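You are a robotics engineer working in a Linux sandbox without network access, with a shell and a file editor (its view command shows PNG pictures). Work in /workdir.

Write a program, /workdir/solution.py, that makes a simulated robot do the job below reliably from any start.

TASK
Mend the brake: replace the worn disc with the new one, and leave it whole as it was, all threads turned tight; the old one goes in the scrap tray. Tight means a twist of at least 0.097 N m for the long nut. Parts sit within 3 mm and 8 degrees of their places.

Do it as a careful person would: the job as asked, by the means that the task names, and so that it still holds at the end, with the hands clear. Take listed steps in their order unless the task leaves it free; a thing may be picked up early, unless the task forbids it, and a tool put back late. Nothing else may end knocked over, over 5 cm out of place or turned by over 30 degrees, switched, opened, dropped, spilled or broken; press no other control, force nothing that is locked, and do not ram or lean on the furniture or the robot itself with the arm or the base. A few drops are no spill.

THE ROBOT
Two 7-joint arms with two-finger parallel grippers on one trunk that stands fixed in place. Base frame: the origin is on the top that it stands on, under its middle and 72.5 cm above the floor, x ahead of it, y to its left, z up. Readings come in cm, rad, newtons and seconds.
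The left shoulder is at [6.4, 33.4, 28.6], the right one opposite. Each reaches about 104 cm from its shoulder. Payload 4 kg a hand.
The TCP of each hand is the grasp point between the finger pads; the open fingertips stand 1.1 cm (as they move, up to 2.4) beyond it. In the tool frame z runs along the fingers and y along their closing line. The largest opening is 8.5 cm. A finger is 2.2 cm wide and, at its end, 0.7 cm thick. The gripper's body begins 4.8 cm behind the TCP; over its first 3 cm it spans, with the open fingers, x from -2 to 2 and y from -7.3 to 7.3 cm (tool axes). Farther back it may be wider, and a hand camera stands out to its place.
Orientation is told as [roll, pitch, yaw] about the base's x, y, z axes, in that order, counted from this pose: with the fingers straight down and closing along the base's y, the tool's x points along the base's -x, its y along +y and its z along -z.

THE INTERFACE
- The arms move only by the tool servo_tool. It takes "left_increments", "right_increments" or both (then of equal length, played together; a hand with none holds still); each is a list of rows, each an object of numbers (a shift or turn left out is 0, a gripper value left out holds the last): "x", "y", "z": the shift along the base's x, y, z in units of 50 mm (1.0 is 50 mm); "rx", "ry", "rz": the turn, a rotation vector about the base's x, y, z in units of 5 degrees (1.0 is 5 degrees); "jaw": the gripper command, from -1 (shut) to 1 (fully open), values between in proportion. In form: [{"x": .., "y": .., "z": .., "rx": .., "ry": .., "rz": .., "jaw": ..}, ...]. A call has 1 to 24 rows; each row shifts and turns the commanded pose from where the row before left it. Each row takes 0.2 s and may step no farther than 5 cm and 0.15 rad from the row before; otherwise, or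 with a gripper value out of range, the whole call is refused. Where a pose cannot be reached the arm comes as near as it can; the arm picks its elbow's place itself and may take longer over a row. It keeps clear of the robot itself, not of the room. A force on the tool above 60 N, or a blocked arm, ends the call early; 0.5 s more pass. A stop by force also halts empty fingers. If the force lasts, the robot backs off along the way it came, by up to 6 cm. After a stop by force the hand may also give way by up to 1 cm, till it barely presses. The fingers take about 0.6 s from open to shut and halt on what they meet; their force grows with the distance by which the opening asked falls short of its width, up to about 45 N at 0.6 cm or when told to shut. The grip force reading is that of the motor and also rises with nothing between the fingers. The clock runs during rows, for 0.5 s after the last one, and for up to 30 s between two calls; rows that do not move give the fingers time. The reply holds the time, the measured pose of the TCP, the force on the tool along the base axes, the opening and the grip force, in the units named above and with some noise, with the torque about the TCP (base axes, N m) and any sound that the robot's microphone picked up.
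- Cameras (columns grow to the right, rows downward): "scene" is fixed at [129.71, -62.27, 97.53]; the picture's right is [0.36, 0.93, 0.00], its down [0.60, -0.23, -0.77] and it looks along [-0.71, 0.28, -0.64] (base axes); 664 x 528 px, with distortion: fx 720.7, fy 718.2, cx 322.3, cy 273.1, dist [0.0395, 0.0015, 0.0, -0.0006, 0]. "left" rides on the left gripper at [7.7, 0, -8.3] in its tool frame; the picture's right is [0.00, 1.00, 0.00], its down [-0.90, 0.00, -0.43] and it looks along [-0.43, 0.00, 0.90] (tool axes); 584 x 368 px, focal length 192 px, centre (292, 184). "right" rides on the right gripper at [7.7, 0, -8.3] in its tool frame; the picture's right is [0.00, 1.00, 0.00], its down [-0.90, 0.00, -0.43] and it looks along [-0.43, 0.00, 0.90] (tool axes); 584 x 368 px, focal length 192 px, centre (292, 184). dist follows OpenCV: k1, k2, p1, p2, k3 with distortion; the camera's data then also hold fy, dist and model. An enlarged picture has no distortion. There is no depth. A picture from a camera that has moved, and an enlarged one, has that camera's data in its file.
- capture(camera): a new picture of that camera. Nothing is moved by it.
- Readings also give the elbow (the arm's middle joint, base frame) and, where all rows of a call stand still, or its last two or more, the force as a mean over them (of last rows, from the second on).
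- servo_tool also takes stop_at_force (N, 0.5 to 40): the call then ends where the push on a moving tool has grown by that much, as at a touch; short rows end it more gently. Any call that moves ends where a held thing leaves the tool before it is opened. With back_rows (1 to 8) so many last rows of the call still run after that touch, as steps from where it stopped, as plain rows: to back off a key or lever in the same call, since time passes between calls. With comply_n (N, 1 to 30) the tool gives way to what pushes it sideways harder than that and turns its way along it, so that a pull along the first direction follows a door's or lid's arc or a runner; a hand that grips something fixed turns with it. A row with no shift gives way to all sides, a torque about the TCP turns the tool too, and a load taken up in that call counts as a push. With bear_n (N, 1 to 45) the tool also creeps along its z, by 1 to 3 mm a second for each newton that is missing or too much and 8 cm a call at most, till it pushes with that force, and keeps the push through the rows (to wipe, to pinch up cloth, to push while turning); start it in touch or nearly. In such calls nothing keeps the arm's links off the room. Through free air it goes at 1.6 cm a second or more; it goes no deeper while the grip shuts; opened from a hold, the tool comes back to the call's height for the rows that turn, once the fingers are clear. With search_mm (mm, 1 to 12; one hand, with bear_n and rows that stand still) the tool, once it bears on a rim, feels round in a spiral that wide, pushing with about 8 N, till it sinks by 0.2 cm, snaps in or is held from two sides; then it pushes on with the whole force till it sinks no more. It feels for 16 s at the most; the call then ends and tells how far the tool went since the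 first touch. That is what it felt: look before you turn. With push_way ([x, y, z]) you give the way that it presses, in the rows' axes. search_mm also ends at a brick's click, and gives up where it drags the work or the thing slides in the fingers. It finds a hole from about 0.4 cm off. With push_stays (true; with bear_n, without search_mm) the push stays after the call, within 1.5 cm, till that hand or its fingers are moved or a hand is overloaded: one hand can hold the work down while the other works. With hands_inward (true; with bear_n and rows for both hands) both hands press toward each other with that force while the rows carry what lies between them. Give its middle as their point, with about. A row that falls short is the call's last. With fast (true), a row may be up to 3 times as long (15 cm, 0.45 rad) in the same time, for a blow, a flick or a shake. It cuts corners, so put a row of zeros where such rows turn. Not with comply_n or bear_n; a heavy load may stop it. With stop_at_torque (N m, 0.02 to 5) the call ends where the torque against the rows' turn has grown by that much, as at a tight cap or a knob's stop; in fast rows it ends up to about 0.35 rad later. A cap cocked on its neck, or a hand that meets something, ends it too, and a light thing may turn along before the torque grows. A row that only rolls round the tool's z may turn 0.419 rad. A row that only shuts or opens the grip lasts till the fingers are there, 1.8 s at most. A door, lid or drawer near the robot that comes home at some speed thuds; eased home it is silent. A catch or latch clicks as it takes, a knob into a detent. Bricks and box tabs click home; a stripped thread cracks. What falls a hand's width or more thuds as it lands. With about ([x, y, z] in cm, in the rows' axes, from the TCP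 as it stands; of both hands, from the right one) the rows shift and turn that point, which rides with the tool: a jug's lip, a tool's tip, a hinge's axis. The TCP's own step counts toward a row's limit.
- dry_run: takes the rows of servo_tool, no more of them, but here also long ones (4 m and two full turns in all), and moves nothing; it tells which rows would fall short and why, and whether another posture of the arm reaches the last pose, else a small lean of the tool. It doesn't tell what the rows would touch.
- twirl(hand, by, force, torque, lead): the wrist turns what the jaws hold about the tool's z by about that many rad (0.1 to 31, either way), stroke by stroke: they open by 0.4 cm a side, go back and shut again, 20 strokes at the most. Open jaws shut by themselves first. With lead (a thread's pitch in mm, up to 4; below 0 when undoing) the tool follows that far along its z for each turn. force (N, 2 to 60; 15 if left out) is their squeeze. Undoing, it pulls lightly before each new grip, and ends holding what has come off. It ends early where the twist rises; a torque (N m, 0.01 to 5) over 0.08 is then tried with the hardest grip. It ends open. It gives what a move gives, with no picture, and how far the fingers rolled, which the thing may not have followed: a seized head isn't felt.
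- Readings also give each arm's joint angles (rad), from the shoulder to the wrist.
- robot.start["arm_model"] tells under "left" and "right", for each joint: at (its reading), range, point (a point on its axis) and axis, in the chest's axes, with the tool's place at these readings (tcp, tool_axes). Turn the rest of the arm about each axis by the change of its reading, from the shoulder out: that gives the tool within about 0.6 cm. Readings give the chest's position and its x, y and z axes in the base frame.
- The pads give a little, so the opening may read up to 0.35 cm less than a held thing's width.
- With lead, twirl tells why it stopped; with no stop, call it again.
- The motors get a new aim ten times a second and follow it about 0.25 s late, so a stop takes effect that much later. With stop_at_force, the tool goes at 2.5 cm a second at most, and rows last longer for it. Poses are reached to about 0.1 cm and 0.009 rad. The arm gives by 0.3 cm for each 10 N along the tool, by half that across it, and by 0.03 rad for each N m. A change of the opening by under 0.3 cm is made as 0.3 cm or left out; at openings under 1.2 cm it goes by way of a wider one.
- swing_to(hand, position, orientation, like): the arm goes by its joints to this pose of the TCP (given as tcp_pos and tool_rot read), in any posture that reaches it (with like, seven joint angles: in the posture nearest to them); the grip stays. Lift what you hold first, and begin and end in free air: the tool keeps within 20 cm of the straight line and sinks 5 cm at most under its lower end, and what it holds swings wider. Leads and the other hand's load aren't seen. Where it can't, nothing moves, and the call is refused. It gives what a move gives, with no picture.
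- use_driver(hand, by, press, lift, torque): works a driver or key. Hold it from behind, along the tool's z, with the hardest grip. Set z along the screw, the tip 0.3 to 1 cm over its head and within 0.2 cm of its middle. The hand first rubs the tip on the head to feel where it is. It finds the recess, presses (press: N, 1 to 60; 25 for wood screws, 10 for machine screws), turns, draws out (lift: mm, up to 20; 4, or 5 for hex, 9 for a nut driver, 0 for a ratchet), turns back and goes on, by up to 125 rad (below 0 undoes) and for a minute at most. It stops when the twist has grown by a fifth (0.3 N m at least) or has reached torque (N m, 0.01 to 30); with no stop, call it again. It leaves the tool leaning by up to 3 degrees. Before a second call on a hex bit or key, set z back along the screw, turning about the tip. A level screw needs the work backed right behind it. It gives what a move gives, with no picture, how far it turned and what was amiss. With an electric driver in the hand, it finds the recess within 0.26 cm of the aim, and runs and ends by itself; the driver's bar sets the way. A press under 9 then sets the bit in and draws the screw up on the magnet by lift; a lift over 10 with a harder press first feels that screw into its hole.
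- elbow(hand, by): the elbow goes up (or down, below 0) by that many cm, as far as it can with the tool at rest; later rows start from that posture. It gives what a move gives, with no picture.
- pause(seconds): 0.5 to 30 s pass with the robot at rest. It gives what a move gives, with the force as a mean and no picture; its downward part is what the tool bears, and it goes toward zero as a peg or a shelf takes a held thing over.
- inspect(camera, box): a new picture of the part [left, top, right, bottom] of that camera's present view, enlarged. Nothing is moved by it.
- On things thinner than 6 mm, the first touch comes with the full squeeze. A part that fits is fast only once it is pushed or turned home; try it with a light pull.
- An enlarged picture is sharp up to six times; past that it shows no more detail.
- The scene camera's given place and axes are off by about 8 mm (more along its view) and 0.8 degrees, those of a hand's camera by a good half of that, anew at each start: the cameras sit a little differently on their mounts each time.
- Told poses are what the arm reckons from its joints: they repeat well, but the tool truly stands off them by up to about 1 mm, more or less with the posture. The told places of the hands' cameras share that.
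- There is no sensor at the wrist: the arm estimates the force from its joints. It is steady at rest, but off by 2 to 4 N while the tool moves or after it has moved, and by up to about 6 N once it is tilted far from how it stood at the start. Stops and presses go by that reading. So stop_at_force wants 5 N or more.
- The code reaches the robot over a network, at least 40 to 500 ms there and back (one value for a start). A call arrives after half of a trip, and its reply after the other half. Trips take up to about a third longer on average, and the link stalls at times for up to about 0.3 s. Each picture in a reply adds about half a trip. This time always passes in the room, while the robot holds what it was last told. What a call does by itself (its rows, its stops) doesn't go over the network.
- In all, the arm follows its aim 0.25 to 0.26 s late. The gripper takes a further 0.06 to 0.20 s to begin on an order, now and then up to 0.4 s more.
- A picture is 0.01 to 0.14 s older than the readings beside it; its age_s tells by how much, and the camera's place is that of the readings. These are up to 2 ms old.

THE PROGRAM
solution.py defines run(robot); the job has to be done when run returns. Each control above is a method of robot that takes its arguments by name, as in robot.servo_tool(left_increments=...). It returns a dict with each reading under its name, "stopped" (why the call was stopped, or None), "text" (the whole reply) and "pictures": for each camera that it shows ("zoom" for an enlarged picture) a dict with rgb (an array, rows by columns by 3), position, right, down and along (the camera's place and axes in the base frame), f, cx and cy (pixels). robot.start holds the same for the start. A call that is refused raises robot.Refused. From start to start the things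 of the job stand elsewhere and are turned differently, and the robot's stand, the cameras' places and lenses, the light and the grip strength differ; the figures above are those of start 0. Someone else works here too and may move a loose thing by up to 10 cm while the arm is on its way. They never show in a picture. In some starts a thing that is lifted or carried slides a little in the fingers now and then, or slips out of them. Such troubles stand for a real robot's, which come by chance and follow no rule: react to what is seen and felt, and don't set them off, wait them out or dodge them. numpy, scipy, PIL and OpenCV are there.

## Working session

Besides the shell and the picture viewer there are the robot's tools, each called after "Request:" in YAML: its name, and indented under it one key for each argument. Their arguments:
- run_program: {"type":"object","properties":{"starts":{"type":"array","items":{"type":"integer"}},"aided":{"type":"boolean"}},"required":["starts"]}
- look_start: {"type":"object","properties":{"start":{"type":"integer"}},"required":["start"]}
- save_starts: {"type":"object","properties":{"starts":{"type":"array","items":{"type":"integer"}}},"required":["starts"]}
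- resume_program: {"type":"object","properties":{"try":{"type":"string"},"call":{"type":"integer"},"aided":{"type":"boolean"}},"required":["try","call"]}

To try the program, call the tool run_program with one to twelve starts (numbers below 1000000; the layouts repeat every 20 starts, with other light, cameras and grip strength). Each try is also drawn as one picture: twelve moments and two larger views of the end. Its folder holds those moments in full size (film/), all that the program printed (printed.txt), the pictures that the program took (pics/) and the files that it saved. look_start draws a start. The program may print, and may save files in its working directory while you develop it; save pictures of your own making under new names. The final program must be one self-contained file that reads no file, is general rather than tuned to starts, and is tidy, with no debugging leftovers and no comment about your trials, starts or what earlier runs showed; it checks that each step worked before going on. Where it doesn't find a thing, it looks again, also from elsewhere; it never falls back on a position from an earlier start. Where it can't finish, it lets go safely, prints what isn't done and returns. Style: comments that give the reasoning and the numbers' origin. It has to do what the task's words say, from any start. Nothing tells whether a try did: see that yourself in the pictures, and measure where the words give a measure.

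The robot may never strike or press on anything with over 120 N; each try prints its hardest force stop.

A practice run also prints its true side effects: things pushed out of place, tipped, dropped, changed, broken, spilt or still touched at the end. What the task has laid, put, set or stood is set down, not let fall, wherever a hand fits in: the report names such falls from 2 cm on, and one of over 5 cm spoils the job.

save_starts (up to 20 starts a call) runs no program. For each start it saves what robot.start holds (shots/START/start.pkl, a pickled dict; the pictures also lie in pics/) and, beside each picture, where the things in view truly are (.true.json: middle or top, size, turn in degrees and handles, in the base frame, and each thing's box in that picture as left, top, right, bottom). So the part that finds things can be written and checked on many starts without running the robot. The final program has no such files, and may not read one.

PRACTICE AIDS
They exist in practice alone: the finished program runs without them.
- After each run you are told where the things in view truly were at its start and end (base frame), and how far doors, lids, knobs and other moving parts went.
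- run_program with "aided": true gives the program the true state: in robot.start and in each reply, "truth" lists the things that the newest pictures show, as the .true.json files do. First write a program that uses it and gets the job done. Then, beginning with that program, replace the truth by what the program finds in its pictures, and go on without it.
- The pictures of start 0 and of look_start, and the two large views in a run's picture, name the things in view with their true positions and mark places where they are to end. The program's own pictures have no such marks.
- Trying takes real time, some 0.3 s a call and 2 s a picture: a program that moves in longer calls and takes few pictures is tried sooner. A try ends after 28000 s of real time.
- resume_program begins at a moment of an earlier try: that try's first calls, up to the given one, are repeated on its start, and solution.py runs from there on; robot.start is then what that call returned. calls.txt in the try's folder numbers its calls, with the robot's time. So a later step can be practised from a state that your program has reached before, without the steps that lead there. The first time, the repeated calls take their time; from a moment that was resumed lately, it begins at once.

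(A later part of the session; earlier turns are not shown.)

```bash
cd /workdir && sed -n 1,330p src/f_job.py
```

```text
# ---------------------------------------------------------------- finding things

class Finder:
    """Knows the things of the job, and finds them with the working arm's camera."""

    def __init__(self, robot):
        self.robot = robot
        self.arms = [Arm(robot, side) for side in ("left", "right")]
        self.arm = self.bench = None
        self.hood = Part("hood", HOOD_LIES, "green")
        self.nuts = [Part(f"long nut {k}", NUT_LIES, "yellow") for k in (1, 2, 3)]
        self.magnet = Part("magnet", MAGNET_LIES)
        self.worn = Part("worn disc", DISC_LIES)
        self.new = Part("new disc", DISC_LIES, "yellow")
        self.tray = Thing("scrap tray", TRAY, "red")
        self.parts = [self.hood, *self.nuts, self.magnet, self.worn, self.new]
        self.things = self.parts + [self.tray]

    def travel(self, goal, opening=None):
        """Bring the hand to a pose by a way that clears all that is known."""
        arm = self.arm
        for attempt in range(2):
            why = arm.trace(self.bench.route(arm, goal, 2.5), opening)
            if not why and apart(goal, arm.pose)[0] < 1.0:
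                return arm.go(goal) if apart(goal, arm.pose)[0] > 0.2 else None
            arm.aim = arm.pose
        if flat(place_of(goal - arm.pose)) < 5:
            self.bench.refused.append(goal)
        raise Trouble(f"the hand can't get there: {why}")

    def look(self, thing, point=None, half=None):
        """A view of a thing, with everything that may hide it as screens."""
        arm = self.arm
        view = arm.look(point, half)
        view.screens = [(PLATE, self.bench.plate)] + [
            (other.shape, arm.pose @ arm.grasp if other is arm.holding else other.pose)
            for other in self.parts if other is not thing and other.pose is not None]
        return view

    # The motor

    def survey(self):
        """Find the motor in the first pictures, or else in new ones from other bearings."""
        pictures = self.robot.start["pictures"].values()
        for bearing in (-0.5, 0.5, 0.0, None):
            for place in hood_candidates([View(picture) for picture in pictures])[:3]:
                with suppress(Trouble):
                    if self.visit(place):
                        return
            if bearing is None:
                raise Impasse("the motor is not to be seen")
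            for arm in self.arms:
                arm.stand_by(bearing)
            pictures = [self.robot.capture(camera=name)["pictures"][name]
                        for name in ("scene", "left", "right")]

    def visit(self, place):
        """Look for the hood at a place; if it is there, calibrate on it and map the bench."""
        # 42 cm out lies the middle of the ring in which a hand can work upright.
        arm, spare = sorted(self.arms, key=lambda arm: abs(flat(place - arm.shoulder) - 42))
        self.arm, yaw = arm, arm.easy_yaw(place)
        # The spare arm keeps its bearing, where the air is known to be free, or turns to
        # nearly straight ahead if that is farther from the motor.
        spare.stand_by(max(spare.bearing(place_of(spare.pose)), -0.175 * np.sign(spare.shoulder[1]),
                           key=lambda bearing: abs(wrap(bearing - spare.bearing(place)))))
        arm.rise(HIGH)
        if not arm.swing(pose(place + UP * HIGH, yaw)):
            arm.go(pose(place + UP * HIGH, yaw))
        views, sightings, overviews = [], [], []

        def sight_hood(half, span):
            # Uncalibrated, the hood may seem a centimetre too high or too low.
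            view = arm.look(place + UP * 15, half)
            where, score = locate(view, HOOD, pose(place + UP * HOOD_SEAT), span,
                                  sigma=UPRIGHT, count=1, heights=np.arange(-1.6, 1.7, 0.4))
            if score > SEEN:
                views.append(view)
                sightings.append(where)
            return score > SEEN

        if not sight_hood(14, 6):
            return False
        place = place_of(sightings[0]) * [1, 1, 0]
        arm.go(pose(place + UP * HIGH, yaw - 1.3))
        overviews.append(arm.look())
        for turn, z, back in ((-1.3, 25, 0), (0, 28, 6), (1.3, 24, 0)):
            arm.go(pose(place + UP * z + heading(yaw + turn) * back, yaw + turn))
            sight_hood(9, 2.5)
        arm.rise(HIGH)
        overviews.append(arm.look())
        mount, hood, score = calibrate(views, sightings)
        if len(views) < 3 or score < SEEN:
            return False
        arm.mount = mount
        for view in views + overviews:
            view.remount(mount)
        self.hood.mount(hood)
        plate, _ = locate(views[0], PLATE, at_height(hood, 0), 0.3)
        self.map_bench(plate, overviews)
        return True

    def map_bench(self, plate, overviews):
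        """Find the new disc and the tray, with more views from beside the motor if need be."""
        arm, bearing = self.arm, self.arm.bearing(place_of(plate))
        for aside, turn in ((0.5, -1.3), (0.5, 1.3), (-0.5, 1.3), (-0.5, -1.3), (None, None)):
            self.new.pose, self.tray.pose = spot(self.new, overviews), spot(self.tray, overviews)
            if aside is None or not (self.new.pose is None or self.tray.pose is None):
                break
            point = arm.shoulder * [1, 1, 0] + heading(bearing + aside) * 48
            with suppress(Trouble):
                arm.go(pose(point + UP * HIGH, arm.easy_yaw(point) + turn))
            overviews.append(arm.look())
        self.bench = Bench(plate, overviews, self.things, [arm.shoulder for arm in self.arms])

    def uncover(self, part, shape, z):
        """Find the part that has come to light on the motor's axis; gives the view of it."""
        arm, axis = self.arm, self.bench.motor
        for turn in (0.0, 1.0, -1.0):
            self.travel(pose(axis + UP * 21.5, arm.easy_yaw(axis) + turn), MAX_OPENING)
            view = arm.look(axis + UP * (z + 2), 6)
            where, score = locate(view, shape, pose(axis + UP * z), 0.3)
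            if score > SEEN:
                part.mount(where)
                return view
        raise Trouble(f"the {part.name} is not to be seen on the motor")

    def find_clamp(self):
        view = self.uncover(self.magnet, CLAMPED_MAGNET, MAGNET_SEAT)
        self.bench.studs = list(carried(self.magnet.pose, STUDS))
        for nut, stud in zip(self.nuts, self.bench.studs):
            nut.mount(locate(view, NUT, at_height(pose(stud), NUT_SEAT), 0.15)[0])

    # Loose things

    def sight(self, thing, span=1.0):
        """Look closely at a thing where it should be; if it is there, its pose is updated."""
        shape, lying = thing.outline, abs(thing.pose[2, 2]) < 0.5
        view = self.look(thing, shape.middle(thing.pose), shape.radius + span + 0.8)
        where, score = locate(view, shape, thing.pose, span, 0.0 if lying else np.pi)
        if score < SURE and shape.radius > 1 and not thing.mounted:
            # It may lean on something; a freer fit has to agree clearly better to count.
            leaning, better = fit([view], shape, where, ANYHOW, 0.3)
            if better > score + 0.15:
                where, score = leaning, better
        # Less will do for a loose thing that is found just where it was.
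        seen = score > SEEN or (score > 0.4 and not thing.mounted and apart(where, thing.pose)[0] < 0.3)
        if seen:
            thing.pose = where
        return seen

    def viewpoints(self, point):
        """Free hand poses that look down on a point, then on the bench round the motor."""
        arm, bench = self.arm, self.bench
        ring = [bench.motor + heading(arm.bearing(bench.motor) + k * QUARTER) * 20 for k in (1, -1, 0, 2)]
        for place, turn in ([(point, turn) for turn in (0.0, 1.3, -1.3)]
                            + [(place, turn) for turn in (1.3, -1.3) for place in ring]):
            reach = np.clip(flat(place - arm.shoulder), 30, 58)
            place = arm.shoulder * [1, 1, 0] + heading(arm.bearing(place)) * reach
            hands = np.array([pose(place + UP * z, arm.easy_yaw(place) + turn) for z in (28, HIGH)])
            free = bench.room(hands, hand_spheres(MAX_OPENING), bench.solids() + bench.stand) > MARGIN
            if free.any():
                yield hands[free.argmax()]

    def hunt(self, thing):
        """Find a thing that isn't where it was: from above that place, then from elsewhere."""
        if thing.pose is not None:
            thing.lose()
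        last = self.bench.motor if thing.lost_at is None else thing.lost_at
        for hand in self.viewpoints(last):
            self.travel(hand, None if self.arm.holding else MAX_OPENING)
            view = self.look(thing)
            if thing is self.tray:
                thing.pose = spot(thing, [view])
            else:
                for point in self.clues(thing, view, last):
                    if self.identify(thing, point):
                        break
            if thing.pose is not None:
                return
        raise Impasse(f"the {thing.name} is not to be seen")

    def clues(self, part, view, last):
        """Points at which a wide view may show a part, the nearest to its last place first."""
        points = colour_spots(view, part) if part.colour else []
        if part.shape.radius > 1:
            for lie in (part.lies[0], part.lies[-1]):
                rest = shifted(part.shape.resting(lie.lean), last * [1, 1, 0])
                points += map(part.shape.middle, search(view, lie.shape, rest, 24, np.pi, count=2))
            points.append(self.bench.motor + UP * 14)
        kept = []
        for point in points:
            if all(flat(point - other) > 0.5 * part.shape.radius for other in kept):
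                kept.append(point)
        return sorted(kept, key=lambda point: flat(point - last))[:7]

    def identify(self, part, point):
        """Look for a part along the line of sight to a point. Tells if it is there."""
        bench, shape = self.bench, part.shape
        span = 1.5 + 0.4 * shape.radius
        view = self.look(part, point, shape.radius + span + 1)
        # On the motor it may lie on the terminal box, the end shield or the magnet.
        floors = [0.0] + [z for z in (BOX_TOP, DISC_SEAT, MAGNET_SEAT + 2.45)
                          if flat(on_sightline(view, point, z + shape.height / 2) - bench.motor) < 9]
        where, score = likeliest(locate_resting(view, part, point, span, z) for z in floors)
        if score < SURE:
            where, score = likeliest([(where, score)]
                                     + [locate_askew(view, part, point, span, z) for z in floors])
        middle = shape.middle(where)
        # It must not be its twin, nor a poor likeness of something else that is known there.
        if score < SEEN or any(
                other is not part and other.pose is not None and (other.shape is shape or score < SURE)
                and np.linalg.norm(middle - other.shape.middle(other.pose)) < min(shape.height, 1.2)
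                for other in self.parts):
            return False
        part.pose = where
        if not part.on_bench or bench.gap(middle, bench.solids(skip=part)) < shape.radius + 1:
            self.take_bearings(part, view)
        if part.pose is not None and part.seat is not None:
            part.mounted = (flat(place_of(part.pose - part.seat)) < 0.4 and lean_of(part.pose) < 0.1
                            and part.pose[2, 3] < STUD_TOP)
        return part.pose is not None

    def take_bearings(self, part, first):
        """Fix a part's height and lean with a second view, since one tells them poorly.
        If no second view shows it, it is given up as a mistake."""
        shape, seen, back = part.outline, part.pose, self.arm.aim
        part.pose = None
        for hand in islice(self.viewpoints(shape.middle(seen)), 3):
            if np.linalg.norm(place_of(hand @ CAMERA) - first.eye) < 7:
                continue
            self.travel(hand)
            views = [first, self.look(part, shape.middle(seen), shape.radius + 3)]
            again, _ = locate(views[1], shape, seen, 2.0, 0.0, count=2)
            middle = triangulate(views, [shape.middle(seen), shape.middle(again)])
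            where, score = fit(views, shape, shifted(seen, middle - shape.middle(seen)), ANYHOW)
            if score > SEEN:
                sunk = part.shape.resting(lean_of(where))[2, 3] - where[2, 3]
                part.pose = shifted(where, UP * max(sunk, 0))       # nothing lies in the bench
                return
        self.travel(back)


# ---------------------------------------------------------------- handling them

# Spreads in the hand's frame: between flat pads a part can slide and pitch, and roll a little.
IN_HAND = (0.5, 0.03, 0.5, 0.005, 0.2, 0.02)
SLID = (0.5, 0.1, 0.5, 0.1, 0.2, 0.02)
SAGGED = (0, 0, 0.5, 0, 0, 0)


class Handler(Finder):
    """Takes parts and sets them down."""

    def pick(self, part, goals):
        """Grip a part so that it can be brought to one of the goals. Tells if there is such a hold."""
        arm = self.arm
        for attempt in range(6):
            best = self.bench.best_hold(arm, part, goals)
            if best is None:
                return False
            part.pose, arm.grip, hold = best
            arm.lie, planned = part.lie, part.pose @ hold
            self.travel(planned @ pose(UP * HOVER), arm.grip.wide)
            if not self.sight(part, 0.3 if part.mounted else 1.2):
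                part.lose()
                raise Trouble(f"the {part.name} is not where it was")
            hand = part.pose @ hold
            distance, angle = apart(planned, hand)
            if distance > 0.6 or angle > 0.2:
                continue
            arm.go(hand @ pose(UP * 3.0), exact=True)
            arm.lower(hand, step=0.5)
            if apart(hand, arm.pose)[0] < 0.45 and abs(arm.jaw(0) - arm.grip.width) < 0.25:
                arm.holding, arm.grasp = part, np.linalg.inv(arm.pose) @ part.pose
                arm.grasp[1, 3] = np.linalg.inv(hold)[1, 3]         # the fingers centre it
                if part.mounted and not part.handled:
                    # They also draw the hand over it, which shows its seat as the arm reckons.
                    part.seat = arm.pose @ arm.grasp
                part.handled = True
                return True
            self.let_go()
            if attempt % 2:
                self.bench.refused.append(hand)
        raise Trouble(f"the {part.name} could not be gripped")

    def check_grasp(self):
        """See how the held part lies in the fingers, and note it if it has slid."""
        arm, shape = self.arm, self.arm.lie.shape
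        expected, pads = arm.pose @ arm.grasp, arm.pose @ pose(UP * -1.7)
        view = arm.look(carried(expected, shape.points.mean(0)), shape.radius + 1)
        where, score = fit([view], shape, expected, IN_HAND, anchor=pads)
        if score < SURE:
            pitched = [pads @ pose((0, 0, 0), 0, pitch) @ np.linalg.inv(pads) @ expected
                       for pitch in np.radians(np.arange(-60, 61, 6))]
            results = [(where, score)] + [
                fit([view], shape, start, SLID, min(0.3, 0.2 * shape.radius), anchor=pads)
                for guess in pitched for start in search(view, shape, guess, 1.5, axes=pads[:3, [0, 2]].T)]
            # A face looks much the same when it tilts the other way, so a large swing has to
            # agree better than a small one.
            where, score = max(results, key=lambda result: result[1] - 0.3 * apart(expected, result[0])[1])
        if score < SEEN:
            return
        # One view tells a small shift along the line of sight poorly. So the plainest
        # account that fits is taken: no slide at all, a slide straight down, or any slide.
        sagged, _ = fit([view], shape, shifted(expected, UP * (where - expected)[2, 3]), SAGGED)
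        distance, angle = apart(sagged, where)
        if distance > 0.3 or angle > (0.09 if shape.radius < 1 else 0.06):
            arm.grasp = np.linalg.inv(arm.pose) @ where
        elif min(apart(expected, sagged)[0], apart(expected, where)[0]) > 0.2:
            arm.grasp = np.linalg.inv(arm.pose) @ sagged

    def lift(self):
        """Draw the held part straight up: off the motor's studs, or just clear of the bench."""
        arm, part = self.arm, self.arm.holding
        z = (arm.pose @ arm.grasp)[2, 3]
        arm.rise(arm.aim[2, 3] + max(STUD_TOP + 1.2 - z if z > 9 else 0.0, 1.5), step=0.6)
        part.mounted = False
        self.check_grasp()

    def let_go(self):
        """Open the fingers and back off along them."""
        arm = self.arm
        if arm.holding:
            arm.release()
        arm.jaw(arm.grip.wide)
        arm.aim = arm.pose
        arm.go(arm.aim @ pose(UP * HOVER), step=1.5)

    def bring(self, target, above):
        """Carry the held part to some way above a pose, and see how it lies in the fingers.
```

```bash
cd /workdir && sed -n 330,630p src/f_job.py; sed -n 274,283p src/c_vision.py
```

```text
        """Carry the held part to some way above a pose, and see how it lies in the fingers.
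        It stays clear of the things around until then, since it may have slid."""
        arm, bench = self.arm, self.bench
        hand = shifted(target, UP * above) @ np.linalg.inv(arm.grasp)
        z, = bench.safe_heights(hand[None], load_spheres(arm), bench.solids(skip=arm.holding))
        self.travel(at_height(hand, z))
        self.check_grasp()

    def set_down(self, target):
        """Stand the held part at a pose and let go of it. Tells if it came to rest there."""
        arm = self.arm
        self.bring(target, 3.0)
        hand = target @ np.linalg.inv(arm.grasp)
        above = at_height(hand, max(arm.z - 0.5, hand[2, 3] + 3.0))
        arm.go(above)
        if arm.lower(shifted(hand, UP * -0.9), step=0.4) and abs(arm.z - hand[2, 3]) < 0.55:
            arm.release().pose = target
            self.let_go()
            return True
        arm.rise(above[2, 3], step=1.0)
        return False

    def park(self):
        """Set the held part down on the bare bench: nearer to upright if the hold allows."""
        arm, part, tried = self.arm, self.arm.holding, []
        for attempt in range(4):
            targets = (self.bench.best_goal(arm, self.bench.places(arm, part, lean, tried))
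                       for lean in arm.lie.aims)
            target = next((target for target in targets if target is not None), None)
            if target is None:
                break
            if self.set_down(target):
                return self.sight(part) or self.hunt(part)
            tried.append(place_of(target))
        raise Impasse(f"there is no free place on the bench for the {part.name}")

    def shift(self, part):
        """Move a part to a good place on the bench, righting it by one step if that can be done."""
        if not any(self.pick(part, self.bench.places(self.arm, part, lean))
                   for lean in part.lie.aims):
            part.lose()                 # its pose may be wrong: it is to be looked at anew
            self.bench.refused.clear()
            raise Trouble(f"the {part.name} lies where the hand can't take it")
        self.lift()
        self.park()

    def take(self, part, goals):
        """Pick up a part with a hold that serves at a goal; if there is none as it lies,
        right it and move it to an easier place first."""
        if part.pose is None:
            self.hunt(part)
        for attempt in range(5):
            if self.pick(part, goals):
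                return self.lift()
            self.shift(part)
        raise Impasse(f"the {part.name} can't be brought to its place")

    def withdraw(self):
        """Bring the hand high over the motor, and the arm back into its easy posture."""
        arm, motor = self.arm, self.bench.motor
        goal = pose(motor + UP * HIGH, arm.easy_yaw(motor))
        try:
            self.travel(goal)
        except Trouble:
            arm.rise(HIGH)
        if arm.z > TALL + 5 and abs(arm.postures(goal)[0] - arm.read("joint angles")).max() > 1.0:
            arm.swing(goal)

    def free_hand(self):
        """Let go of a part that is in its place; lay down any other."""
        part = self.arm.holding
        if part and part.mounted:
            self.let_go()
        elif part:
            self.lift()
            self.park()


# ---------------------------------------------------------------- the job

THREAD_PITCH = 1.25     # mm
THREAD_TURN = 37.5      # rad from where a nut's thread takes to where it is tight
TORQUE = 0.2            # N m; twice the 0.097 asked for


class Job(Handler):
    def steps(self):
        """Each step goes by the present state of things, so it can be begun again."""
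        return ([("find the motor", self.survey)]
                + [(f"take off the {part.name}", partial(self.take_off, part))
                   for part in (self.hood, *self.nuts, self.magnet)]
                + [("put the worn disc in the scrap tray", self.scrap)]
                + [(f"fit the {part.name}", partial(self.put_on, part))
                   for part in (self.new, self.magnet, *self.nuts, self.hood)])

    def persist(self, step, attempts=12):
        """Do a step; after any trouble, put things in order and begin it again."""
        for attempt in range(1, attempts + 1):
            try:
                if attempt > 1:
                    self.recover()
                return step()
            except Trouble as trouble:
                if isinstance(trouble, Impasse) or attempt == attempts:
                    raise
                print(f"Trying again: {trouble}.")

    def recover(self):
        """Empty the hand, find what is lost, and clear away what lies on other things."""
        if self.bench is None:
            return
        self.free_hand()
        self.withdraw()
        for part in [part for part in self.parts if part.pose is None and part.lost_at is not None]:
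            self.hunt(part)
            # What has fallen may have struck others.
            for other in self.parts:
                if (other is not part and other.pose is not None and not other.mounted
                        and flat(place_of(other.pose - part.pose)) < other.shape.radius + 12):
                    self.hunt(other)
        for part in self.parts:
            if not (part.pose is None or part.mounted or part.on_bench
                    or part is self.worn and self.scrapped()):
                self.shift(part)

    def finish(self):
        """Leave with the hand empty and clear of the work."""
        arm = self.arm
        if self.bench is None:
            return
        with suppress(Trouble):
            self.free_hand()
        with suppress(Trouble):
            # With no proper place for it, a part is lowered onto whatever is below.
            if arm.holding and arm.lower(at_height(arm.aim, 2.0), step=0.5):
                self.let_go()
        with suppress(Trouble):
            self.withdraw()

    # Taking apart

    def take_off(self, part):
        if part.seat is None:
            self.find_clamp()
        if not part.mounted:
            return
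        # A nut is first turned where it is.
        goals = (Goals(part.pose, lean=part.seat_lean) if part.shape is NUT
                 else self.bench.places(self.arm, part, 0.0))
        if not self.pick(part, goals):
            raise Impasse(f"the {part.name} is out of reach")
        if part.shape is NUT:
            self.unscrew(part)
        self.lift()
        self.park()

    def twirl(self, nut, **arguments):
        """One call's worth of strokes. Gives why it stopped and how far the fingers rolled."""
        arm = self.arm
        arm.holding = None              # the fingers open between strokes
        reply = arm.call("twirl", hand=arm.side, **arguments)
        arm.aim = arm.pose
        nut.pose = arm.pose @ arm.grasp
        if abs(arm.read("opening") - arm.grip.width) < 0.3:
            arm.holding = nut
        rolled = re.search(r"fingers rolled: *(-?[\d.]+)", reply["text"])
        return reply["stopped"] or "", abs(float(rolled.group(1))) if rolled else 0.0

    def unscrew(self, nut):
        # The thread is six turns long, and a call makes two or three.
        for attempt in range(6):
            why, _ = self.twirl(nut, by=-31, lead=-THREAD_PITCH)
            if "come off" in why and self.arm.holding:
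                return
            if "come off" in why or "left the tool" in why:
                break
        self.let_go()
        raise Trouble(f"the {nut.name} did not come off into the fingers")

    def scrapped(self):
        """Whether the worn disc lies flat on the tray's floor."""
        if self.worn.pose is None or self.tray.pose is None:
            return False
        x, y, z = carried(np.linalg.inv(self.tray.pose), DISC.middle(self.worn.pose))
        return abs(x) < TRAY_HALVES[0] - 3 and abs(y) < TRAY_HALVES[1] - 3 and z < 2.3

    def tray_places(self):
        """Goals on the tray's floor, 1.7 cm or more from its walls. Either side may be up."""
        poses = np.array([pose((x, y, TRAY_FLOOR), yaw) @ DISC.resting(lean)
                          for x, y in ((0, 0), (2.2, 0), (-2.2, 0), (0, 1.2), (0, -1.2))
                          for yaw in ALL_ROUND for lean in (0.0, np.pi)])
        return Goals(self.tray.pose @ poses, -0.1 * np.linalg.norm(poses[:, :2, 3], axis=1), free=True)

    def scrap(self):
        arm, worn, tray = self.arm, self.worn, self.tray
        if worn.seat is None:
            self.uncover(worn, DISC, DISC_SEAT)
        if tray.pose is None:
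            self.hunt(tray)
        if not self.scrapped():
            self.take(worn, self.tray_places())
        while arm.holding:
            target, before = self.bench.best_goal(arm, self.tray_places()), tray.pose
            if target is None:
                raise Trouble("the tray is out of reach with this hold")
            self.bring(target, 8.0)
            if not self.sight(tray, 2.0):
                self.hunt(tray)
            if apart(before, tray.pose)[0] < 1.0:
                if not self.set_down(tray.pose @ np.linalg.inv(before) @ target):
                    raise Trouble("the worn disc doesn't reach the tray's floor")
                if not self.sight(worn):
                    self.hunt(worn)
        if not self.scrapped():
            raise Trouble("the worn disc is not in the tray")
        self.new.seat = worn.seat

    # Putting together

    def put_on(self, part):
        arm = self.arm
        self.take_off(part)             # an earlier attempt may have left it on badly
        # Hexagons go on any of six ways; hood and magnet go back just as they were.
        ways = 6 if part.shape.period == SIXTH else 1
        seats = Goals([turned(part.seat, k * SIXTH) for k in range(ways)], lean=part.seat_lean)
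        self.take(part, seats)
        target = self.bench.best_goal(arm, seats)
        if target is not None:
            self.bring(target, STUD_TOP + 2.6 - target[2, 3])
            target = self.bench.best_goal(arm, seats)
        if target is None:
            raise Trouble(f"the {part.name} has slid too far in the fingers")
        self.seat(part, target)
        part.mounted = True
        if part.shape is NUT:
            self.tighten(part)
        self.let_go()
        part.pose = target
        if not self.sight(part, 0.3):
            part.lose()
            raise Trouble(f"the {part.name} is not in its place")

    def seat(self, part, target):
        """Lower the held part into its place; a nut as far as its thread lets it."""
        arm = self.arm
        # A nut's thread takes 0.75 cm up, and it stands 1.45 cm up on the stud's tip. The
        # other parts stand 2 cm or more too high if they miss.
        rest, slack = (0.75, 0.35) if part.shape is NUT else (0.0, 0.4)
        hand = shifted(target, UP * rest) @ np.linalg.inv(arm.grasp)

        def home():
            return arm.z - hand[2, 3] < slack

        def press(rows, **options):
            arm.play(rows, push_way=[0, 0, -1], **options)
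            arm.aim = arm.pose

        arm.go(at_height(target, STUD_TOP + 0.8) @ np.linalg.inv(arm.grasp), exact=True)
        arm.lower(shifted(hand, UP * -0.5), step=0.3)
        if not home():
            press([{}, {}], bear_n=10, search_mm=4)
        if not home() and part is not self.hood:
            # A hexagon or three holes may also miss by their turn: rock it by 8 degrees.
            press([{"rz": 0.4}] * 4 + [{"rz": -0.4}] * 8 + [{"rz": 0.4}] * 4, bear_n=8)
        if part is self.hood:
            # Its snap fit takes up to 30 N, and is heard.
            for attempt in range(3):
                press([{}] * 12, bear_n=35)
                if "snap" in arm.reply["text"]:
                    break
            else:
                raise Trouble("the hood does not snap on")
        if not home():
            raise Trouble(f"the {part.name} does not go home")

    def tighten(self, nut):
        """Turn a nut down until the twist reaches TORQUE. An early stop means a cocked nut."""
        total = 0.0
        while total < 1.6 * THREAD_TURN:
            why, rolled = self.twirl(nut, by=31, lead=THREAD_PITCH, torque=TORQUE)
            total += max(rolled, 1.0)
            if "torque asked" in why and total > 0.8 * THREAD_TURN:
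                return
            if why:
                break
        self.let_go()
        raise Trouble(f"the {nut.name} does not turn tight")


def run(robot):
    job = Job(robot)
    steps = job.steps()
    for index, (_, step) in enumerate(steps):
        try:
            job.persist(step)
        except Trouble as trouble:
            print(f"Stopped: {trouble}. Not done: " + "; ".join(name for name, _ in steps[index:]))
            break
    job.finish()


def triangulate(views, points):
    """The point nearest to the lines along which the views see their points."""
    rays = [(point - view.eye) / np.linalg.norm(point - view.eye) for view, point in zip(views, points)]
    across = [np.eye(3) - np.outer(ray, ray) for ray in rays]
    return np.linalg.solve(sum(across), sum(plane @ view.eye for plane, view in zip(across, views)))


def colour_spots(view, part):
```

```bash
cd /workdir && cat dev/hooks.py dev/chaos.py dev/chaos_nut.py dev/off.py dev/plan20.py; cat lastrun.sh summ.py
```

```text
# ======== development hooks
import warnings; warnings.filterwarnings('ignore', 'Gimbal')
import pickle as _pk, time as _time, sys as _sys
np.set_printoptions(precision=3, suppress=True, linewidth=200)
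LOG = []
_logf = open('log.txt', 'w')
def say(*a):
    print(*a, file=_logf, flush=True)
_truth = {}
def _note_truth(reply):
    """Tell how the things in view moved."""
    out = []
    for t in reply.get('truth') or []:
        if 'centre' in t and t['name'] != 'leaflet':
            out.append((t['name'].split()[-1] if t['name'] != 'new disc' else 'new', tuple(t['centre']), t['yaw'], t['tilt']))
    new = [o for o in out if o not in _truth]
    for o in out: _truth[o] = 1
    return new
_look = Arm.look
def _logged_look(self, point=None, half=None):
    v = _look(self, point, half)
    p = dict(v.picture); p['rgb'] = cv2.imencode('.png', v.rgb)[1].tobytes()
    LOG.append(dict(picture=p, mount=self.mount.copy(), hand=v.hand, opening=v.opening, side=self.side,
                    holding=self.holding and self.holding.name, grasp=None if self.grasp is None else self.grasp.copy(),
                    truth=_last.get('truth'), where=_sys._getframe(1).f_code.co_name, time=self.reply['time'], point=point))
    say('   look', len(LOG) - 1, LOG[-1]['where'], _note_truth(_last) or '')
    return v
Arm.look = _logged_look
_last = {}
_count = [0]
class _Spy:
    def __init__(self, robot): self._r = robot
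    def __getattr__(self, name):
        f = getattr(self._r, name)
        if name in ('start', 'Refused') or not callable(f): return f
        def call(**kw):
            _count[0] += 1
            try: r = f(**kw)
            except Exception as e:
                say('  REFUSED', name, str(e)[:300]); raise
            _last.clear(); _last.update(r)
            if name not in ('capture', 'inspect', 'dry_run'):
                side = kw.get('hand') or ('left' if 'left_increments' in kw else 'right')
                if name == 'pause': side = _JOB[0].arm.side if _JOB else 'right'
                g = lambda k: r[f'{side}_{k}']
                rows = kw.get(f'{side}_increments', [])
                opts = {k: v for k, v in kw.items() if 'increments' not in k and k not in ('hand', 'position', 'orientation', 'like')}
                extra = [l[:150] for l in r['text'].split('\n') if not l.startswith(('left_', 'right_', 'chest', 'time', 'stopped')) and 'joints allow' not in l and l != r['stopped']]
                fr = _sys._getframe(1); names = []
                while fr and len(names) < 6:
                    if fr.f_code.co_name not in ('call', 'play', 'trace', '<lambda>', 'run', '<module>', 'wrapped') and fr.f_code.co_filename.endswith('solution.py'): names.append(fr.f_code.co_name)
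                    fr = fr.f_back
                say(f"  #{_count[0]} {r['time']:.0f}s {'<'.join(names[:3])} n{len(rows)} {opts or ''} p{g('tcp_pos')} r{g('tool_rot')} F{g('ft_force')} o{g('opening')} q{np.round(g('joint angles'), 1).tolist()}".replace(', ', ','), (r['stopped'] or '')[:120], extra or '')
            return r
        return call
def _fmt(x):
    if isinstance(x, Thing): return x.name
    if isinstance(x, np.ndarray) and x.shape == (4, 4):
        return f"{np.round(place_of(x), 2).tolist()}@{np.degrees(Rotation.from_matrix(x[:3, :3]).as_euler('xyz'))[::-1].round(1).tolist()}".replace(', ', ',')
    if isinstance(x, (tuple, list)): return '(' + ','.join(_fmt(y) for y in x[:4]) + ')'
    if isinstance(x, (float, np.floating)): return f'{x:.2f}'
    if isinstance(x, (bool, np.bool_, str, int)) or x is None: return str(x)
    return '.'
def _watch(cls, name, after=None):
    f = getattr(cls, name)
    def wrapped(self, *a, **k):
        t = _time.process_time()
        try: r = f(self, *a, **k)
        except Trouble as e:
            say(' TROUBLE in', name, e); raise
        say(f' {name}({",".join(_fmt(x) for x in a[:2] if isinstance(x, (Thing, str)))}) -> {_fmt(r)}', after(self, *a) if after else '')
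        return r
    setattr(cls, name, wrapped)
_locate = locate
def locate(view, shape, guess, *a, **k):
    r = _locate(view, shape, guess, *a, **k)
    if _sys._getframe(1).f_code.co_name not in ('spot', 'attempt'): say('     locate', _fmt(r))
    return r
def _tell(name):
    f = globals()[name]
    def g(*a, **k):
        r = f(*a, **k); say('     ' + name, _fmt(r)); return r
    globals()[name] = g
for _n in ('locate_resting', 'locate_askew', 'spot'): _tell(_n)
_JOB = []
_init = Job.__init__
def _job_init(self, robot):
    _init(self, robot); _JOB.append(self)
Job.__init__ = _job_init
for _n in ('visit', 'pick', 'set_down', 'take_off', 'scrap', 'put_on', 'shift', 'recover', 'park', 'withdraw'): _watch(Job, _n)
_watch(Job, 'hunt', lambda s, p: _fmt(p.pose))
_watch(Job, 'identify', lambda s, p, pt: f'{pt.round(1)} {_fmt(p.pose)} mounted {getattr(p, "mounted", 0)}')
_watch(Job, 'take_bearings', lambda s, p, v: _fmt(p.pose))
_cg = Job.check_grasp
def _check(self):
    before = self.arm.grasp.copy(); log = []
    global fit
    real = fit
    def spy(*a, **k):
        r = real(*a, **k); log.append(r); return r
    fit = spy
    try: _cg(self)
    finally: fit = real
    best = max(log[:-1] or log, key=lambda r: r[1])
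    say(' check_grasp', self.arm.holding.name, f'{log[0][1]:.2f}/{best[1]:.2f}', 'fit', _fmt(np.linalg.inv(self.arm.pose) @ best[0]), 'was', _fmt(before),
        'CHANGED ' + _fmt(self.arm.grasp) if apart(before, self.arm.grasp)[0] > 1e-6 else '')
Job.check_grasp = _check
for _n in ('best_hold', 'best_goal'): _watch(Bench, _n)

# state dumps for resuming: plain data only
def _dump(job, tag):
    if job.bench is None: return
    arm, b = job.arm, job.bench
    state = dict(call=_count[0], side=arm.side, mount=arm.mount, grasp=arm.grasp, aim=arm.aim,
                 holding=arm.holding and arm.holding.name, step=_step[0],
                 lie=next(((p.name, p.lies.index(arm.lie), arm.lie.grips.index(arm.grip)) for p in job.parts if arm.lie in p.lies), None),
                 things={t.name: {k: v for k, v in vars(t).items() if k in ('pose', 'seat', 'mounted', 'lost_at', 'handled')} for t in job.things},
                 bench={k: (v.astype(np.float16) if k.startswith('to_') else v) for k, v in vars(b).items() if k not in ('things', 'points')},
                 start={k: v for k, v in job.robot.start.items() if k in ('arm_model', 'chest position')},
                 size=arm.picture_size, focal=arm.focal)
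    _pk.dump(state, open(f'state_{_count[0]}.pkl', 'wb')); say('STATE', tag, _count[0])
_step = [0]
_rec = Job.recover
def _recover(self):
    _dump(self, 'recover'); return _rec(self)
Job.recover = _recover
_fin = Job.finish
def _finish(self):
    _dump(self, 'finish'); return _fin(self)
Job.finish = _finish
_persist = Job.persist
def _logged_persist(self, step, **k):
    say('STEP', _step[0], self.steps()[_step[0]][0])
    if _step[0] in (6, 7, 9, 12): _dump(self, 'step')
    r = _persist(self, step, **k); _step[0] += 1; return r
Job.persist = _logged_persist
def _restore(robot, path):
    s = _pk.load(open(path, 'rb'))
    class R:
        def __getattr__(self, n): return getattr(robot, n)
    r = R(); r.start = dict(robot.pause(seconds=0.5)); _count[0] = s['call'] + 1
    r.start.update(s['start']); pic = dict(rgb=np.zeros(s['size'][::-1] + (3,), np.uint8), f=s['focal'])
    r.start['pictures'] = dict(left=pic, right=pic)
    job = Job(r); arm = job.arm = job.arms[s['side'] == 'right']
    arm.mount, arm.grasp, arm.aim = s['mount'], s['grasp'], s['aim']
    named = {t.name: t for t in job.things}
    for n, v in s['things'].items(): vars(named[n]).update(v)
    arm.holding = named.get(s['holding']); arm.lie = s['lie'] and named[s['lie'][0]].lies[s['lie'][1]]; arm.grip = arm.lie and arm.lie.grips[(s['lie'] + (0,))[2]]
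    b = job.bench = Bench.__new__(Bench); vars(b).update(s['bench']); b.things = job.things
    b.to_unknown, b.to_edge = b.to_unknown.astype(float), b.to_edge.astype(float)
    xs, ys = np.meshgrid(*[np.arange(-MAP_HALF, MAP_HALF, CELL)] * 2, indexing="ij")
    b.points = b.motor + np.dstack([xs, ys, 0 * xs]); _step[0] = s['step']
    return job

# practice only: let a carried part fall now and then
CHAOS = dict(p=0.0, most=0, only=None)
_rng = np.random.default_rng()
_travel = Job.travel
def _chaos_travel(self, goal, opening=None):
    arm = self.arm
    names = [f.function for f in __import__('inspect').stack()[:8]]
    if (arm.holding and CHAOS['most'] > 0 and 'bring' in names and _rng.random() < CHAOS['p']
            and (not CHAOS['only'] or any(w in arm.holding.name for w in CHAOS['only']))):
        poses = self.bench.route(arm, goal, 2.5)
        if len(poses) > 3:
            CHAOS['most'] -= 1
            poses = poses[:_rng.integers(2, len(poses)) + 1]
            rows = [step_row(a, b) for a, b in zip([arm.aim] + poses, poses)]
            rows[-2].update(jaw_row(arm.grip.width + 1.2))
            say('CHAOS', arm.holding.name, _fmt(poses[-1] @ arm.grasp))
            arm.aim = poses[-1]; arm.play(rows + [jaw_row(0)] + [{}] * 4)
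    return _travel(self, goal, opening)
Job.travel = _chaos_travel
_run = run
def _finally():
    _pk.dump(LOG, open('log.pkl', 'wb')); say('cpu', _time.process_time())
def run(robot):
    try: _run(_Spy(robot))
    finally: _finally()
CHAOS.update(p=0.35, most=5)
CHAOS.update(p=0.5, most=3, only=["nut"])
# offline helpers (exec'd after the modules)
import pickle, glob, json, time, sys
from PIL import Image, ImageDraw
np.set_printoptions(precision=3, suppress=True, linewidth=200)
def load(run, mount=True):
    L = pickle.load(open(glob.glob(f'runs/{run}*')[0] + '/log.pkl', 'rb'))
    for e in L:
        p = e['picture']; p['rgb'] = cv2.imdecode(np.frombuffer(p['rgb'], np.uint8), 1)
        e['view'] = View(p, e['mount'] if mount else None, e['hand'], e['opening'])
    return L
def draw(view, items, text='', k=1):
    im = Image.fromarray(view.rgb).resize((view.rgb.shape[1]*k, view.rgb.shape[0]*k)); d = ImageDraw.Draw(im)
    for shape, where in items:
        px, n, ok = view.outline(shape, where)
        for (u, v), o in zip((px+0.5)*k-0.5, ok):
            d.ellipse([u-1, v-1, u+1, v+1], fill=(255, 0, 255) if o else (0, 120, 255))
    d.text((3, 3), text, fill=(255, 255, 0)); return im
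def sheet(ims, cols, out='pics/a.png', sc=1):
    ims = [i if isinstance(i, Image.Image) else Image.fromarray(i) for i in ims]
    if sc != 1: ims = [i.resize((int(i.width*sc), int(i.height*sc)), Image.LANCZOS) for i in ims]
    w = max(i.width for i in ims); h = max(i.height for i in ims)
    W = Image.new('RGB', (w*cols, h*((len(ims)+cols-1)//cols)))
    for k, i in enumerate(ims): W.paste(i, ((k % cols)*w, (k//cols)*h))
    W.save(out)
def truth(e, name):
    for t in e['truth'] or []:
        if t['name'] == name and 'centre' in t: return t
def stage1(s):
    L = load(f'01[34]_start{s}/'[:-1] + '/'[:0]) if False else None
    d = [g for g in glob.glob('runs/01[34]_start*') if g.endswith(f'_start{s}')][0]
    L = pickle.load(open(d + '/log.pkl', 'rb')); m = L[-1]['mount']
    for e in L:
        p = e['picture']; p['rgb'] = cv2.imdecode(np.frombuffer(p['rgb'], np.uint8), 1)
        e['view'] = View(p, m, e['hand'], e['opening'])
    T = {}
    for c in ('scene', 'left', 'right'):
        for t in json.load(open(f'shots/{s}/pics/000_{c}.true.json'))['things']: T.setdefault(t['name'], t)
    h = T['brake hood']
    return L, pose([*h['centre'][:2], 0], np.radians(h['yaw'])), T
def true_pose(t, z=0):
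    return pose([*t.get('centre', t.get('top'))[:2], z], np.radians(t['yaw']))
class FakeRobot:
    def __init__(self, s): self.start = pickle.load(open(f'shots/{s}/start.pkl', 'rb'))
def scene(s):
    """A Job as it stands after the survey, rebuilt from the first stage's logs."""
    L, hood, T = stage1(s)
    job = Job(FakeRobot(s)); place = place_of(hood)
    job.arm = arm = sorted(job.arms, key=lambda arm: abs(flat(place - arm.shoulder) - 42))[0]
    over = [e['view'] for e in L if e['point'] is None][:2]
    job.hood.mount(pose(place + UP * HOOD_SEAT))
    job.new.pose = true_pose(T['new disc']); job.tray.pose = true_pose(T['scrap tray'])
    job.bench = Bench(hood, over, job.things, [a.shoulder for a in job.arms])
    return job, over, T
def map_image(job, over, extra=(), k=1):
    b = job.bench
    img = np.zeros(b.points.shape, np.float32); n = np.zeros(b.points.shape[:2] + (1,), np.float32)
    for v in over:
        px = v.project(b.points); ok = (v.framed(px) & ~v.behind_fingers(b.points))[..., None]
        img += v.sample(v.rgb, px) * ok; n += ok
    img = img / np.maximum(n, 1)
    img[b.to_unknown == 0] = img[b.to_unknown == 0] * 0.6 + [100, 0, 0]
    img[b.to_edge == 0] = img[b.to_edge == 0] * 0.6 + [0, 0, 100]
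    reach = np.linalg.norm((b.points - job.arm.shoulder)[..., :2], axis=2)
    for r in (30, 68): img[abs(reach - r) < 0.15] = (0, 255, 255)
    img[abs(b.distance(b.points - UP * 50, b.solids() + b.stand)) < 0.15] = (255, 255, 0)
    for p, r in extra: img[abs(np.linalg.norm((b.points - p)[..., :2], axis=2) - r) < 0.2] = (255, 0, 255)
    return img.clip(0, 255).astype(np.uint8)[::-1, ::-1][40:-40, 40:-40]
def restore(run, call=None):
    """A Job from a dumped state (the last one by default)."""
    d = glob.glob(f'runs/{run}')[0]
    files = sorted(glob.glob(d + '/state_*.pkl'), key=lambda f: int(f.split('_')[-1][:-4]))
    s = pickle.load(open(f'{d}/state_{call}.pkl' if call else files[-1], 'rb'))
    r = FakeRobot(int(d.split('start')[-1]) % 20); r.start.update(s['start'])
    job = Job(r); arm = job.arm = job.arms[s['side'] == 'right']
    arm.mount, arm.grasp, arm.aim = s['mount'], s['grasp'], s['aim']
    named = {t.name: t for t in job.things}
    for n, v in s['things'].items(): vars(named[n]).update(v)
    b = job.bench = Bench.__new__(Bench); vars(b).update(s['bench']); b.things = job.things
    b.to_unknown, b.to_edge = b.to_unknown.astype(float), b.to_edge.astype(float)
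    xs, ys = np.meshgrid(*[np.arange(-MAP_HALF, MAP_HALF, CELL)] * 2, indexing="ij")
    b.points = b.motor + np.dstack([xs, ys, 0 * xs])
    return job
def deg(p, a): return pose(p, *np.radians(a))
ims=[]
for s in range(20):
    t=time.process_time()
    job, over, T = scene(s); b=job.bench; arm=job.arm
    out=[]; extra=[]
    plate_yaw=yaw_of(b.plate)
    job.magnet.mount(pose(b.motor+UP*MAGNET_SEAT, plate_yaw)); b.studs=list(carried(job.magnet.pose, STUDS))
    for n,st in zip(job.nuts,b.studs): n.mount(at_height(pose(st,plate_yaw),NUT_SEAT))
    for part in (job.hood,*job.nuts,job.magnet):
        goals = Goals(part.pose, lean=part.seat_lean) if part.shape is NUT else b.places(arm, part, 0.0)
        hold=b.best_hold(arm,part,goals)
        if hold is None: out.append(part.name+' NOHOLD'); continue
        _,arm.grip,hold=hold
        arm.holding,arm.lie,arm.grasp=part,part.lie,np.linalg.inv(hold); part.mounted=False
        target=b.best_goal(arm,b.places(arm,part,0.0))
        if target is None: out.append(part.name+' NOPLACE'); continue
        arm.aim=at_height(part.pose,16.2)@hold; arm.reply=dict(arm.reply); arm.reply[arm.side+'_opening']=arm.grip.width
        arm.reply[arm.side+'_joint angles']=arm.postures(arm.aim)[0]
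        R=np.array(b.route(arm,shifted(target,UP*5)@hold,2.5)); zs=(R@arm.grasp)[:,2,3]
        extra+=[(p,0.3) for p in place_of(R@arm.grasp)*[1,1,0]]
        out.append(f"z{zs.max():.0f}{'' if arm.postures(R)[1].all() else '!!'}")
        part.pose=target; arm.holding=None
        extra.append((place_of(target),part.shape.radius))
        out.append(f"{place_of(target)[:2].round().astype(int).tolist()} p{np.degrees(lean_of(hold)):.0f}")
    job.worn.mount(pose(b.motor+UP*DISC_SEAT)); h=b.best_hold(arm,job.worn,job.tray_places())
    out.append('| scrap '+('NO' if h is None else f'{np.degrees(lean_of(h[2])):.0f}')); job.worn.pose=None; job.new.seat=job.worn.seat
    ims.append(map_image(job,over,extra))
    for part in (job.new,job.magnet,*job.nuts,job.hood):
        ways=6 if part.shape.period==SIXTH else 1
        h=b.best_hold(arm,part,Goals([turned(part.seat,k*SIXTH) for k in range(ways)],lean=part.seat_lean))
        out.append('NO' if h is None else f'{np.degrees(lean_of(h[2])):.0f}'); part.pose=part.seat
    print(s, b.motor[:2], ' '.join(out), f'{time.process_time()-t:.1f}s',flush=True)
sheet([ims[k] for k in (0,2,6,7,8,11,15,17)],4)
#!/bin/bash
d=$(ls -d runs/* | tail -1); echo $d; cut -c1-${1:-400} $d/printed.txt
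import json,pickle,glob,numpy as np
from PIL import Image
for s in range(20):
    st=pickle.load(open(f'shots/{s}/start.pkl','rb'))
    print('==',s, st['left_tcp_pos'],st['right_tcp_pos'],st['left_tool_rot'],st['right_tool_rot'], st.get('chest position'), st['pictures']['scene']['position'], st['pictures']['scene']['rgb'].shape)
    seen={}
    for c in ('scene','left','right'):
        for t in json.load(open(f'shots/{s}/pics/000_{c}.true.json'))['things']:
            k=t['name']+('T' if 'top' in t else '')
            if k not in seen:
                seen[k]=1
                print('   ',c,k,t.get('centre',t.get('top')),t['size'],t['yaw'],t.get('foot_top_z'))
print(st.keys())
print(st['arm_model'])
print(st['text'])
for k in range(4):
    W=Image.new('RGB',(664*3,528*2))
    for i in range(5):
        W.paste(Image.open(f'shots/{k*5+i}/pics/000_scene.png'),((i%3)*664,(i//3)*528))
    W.save(f'pics/sheet{k}.png')
```

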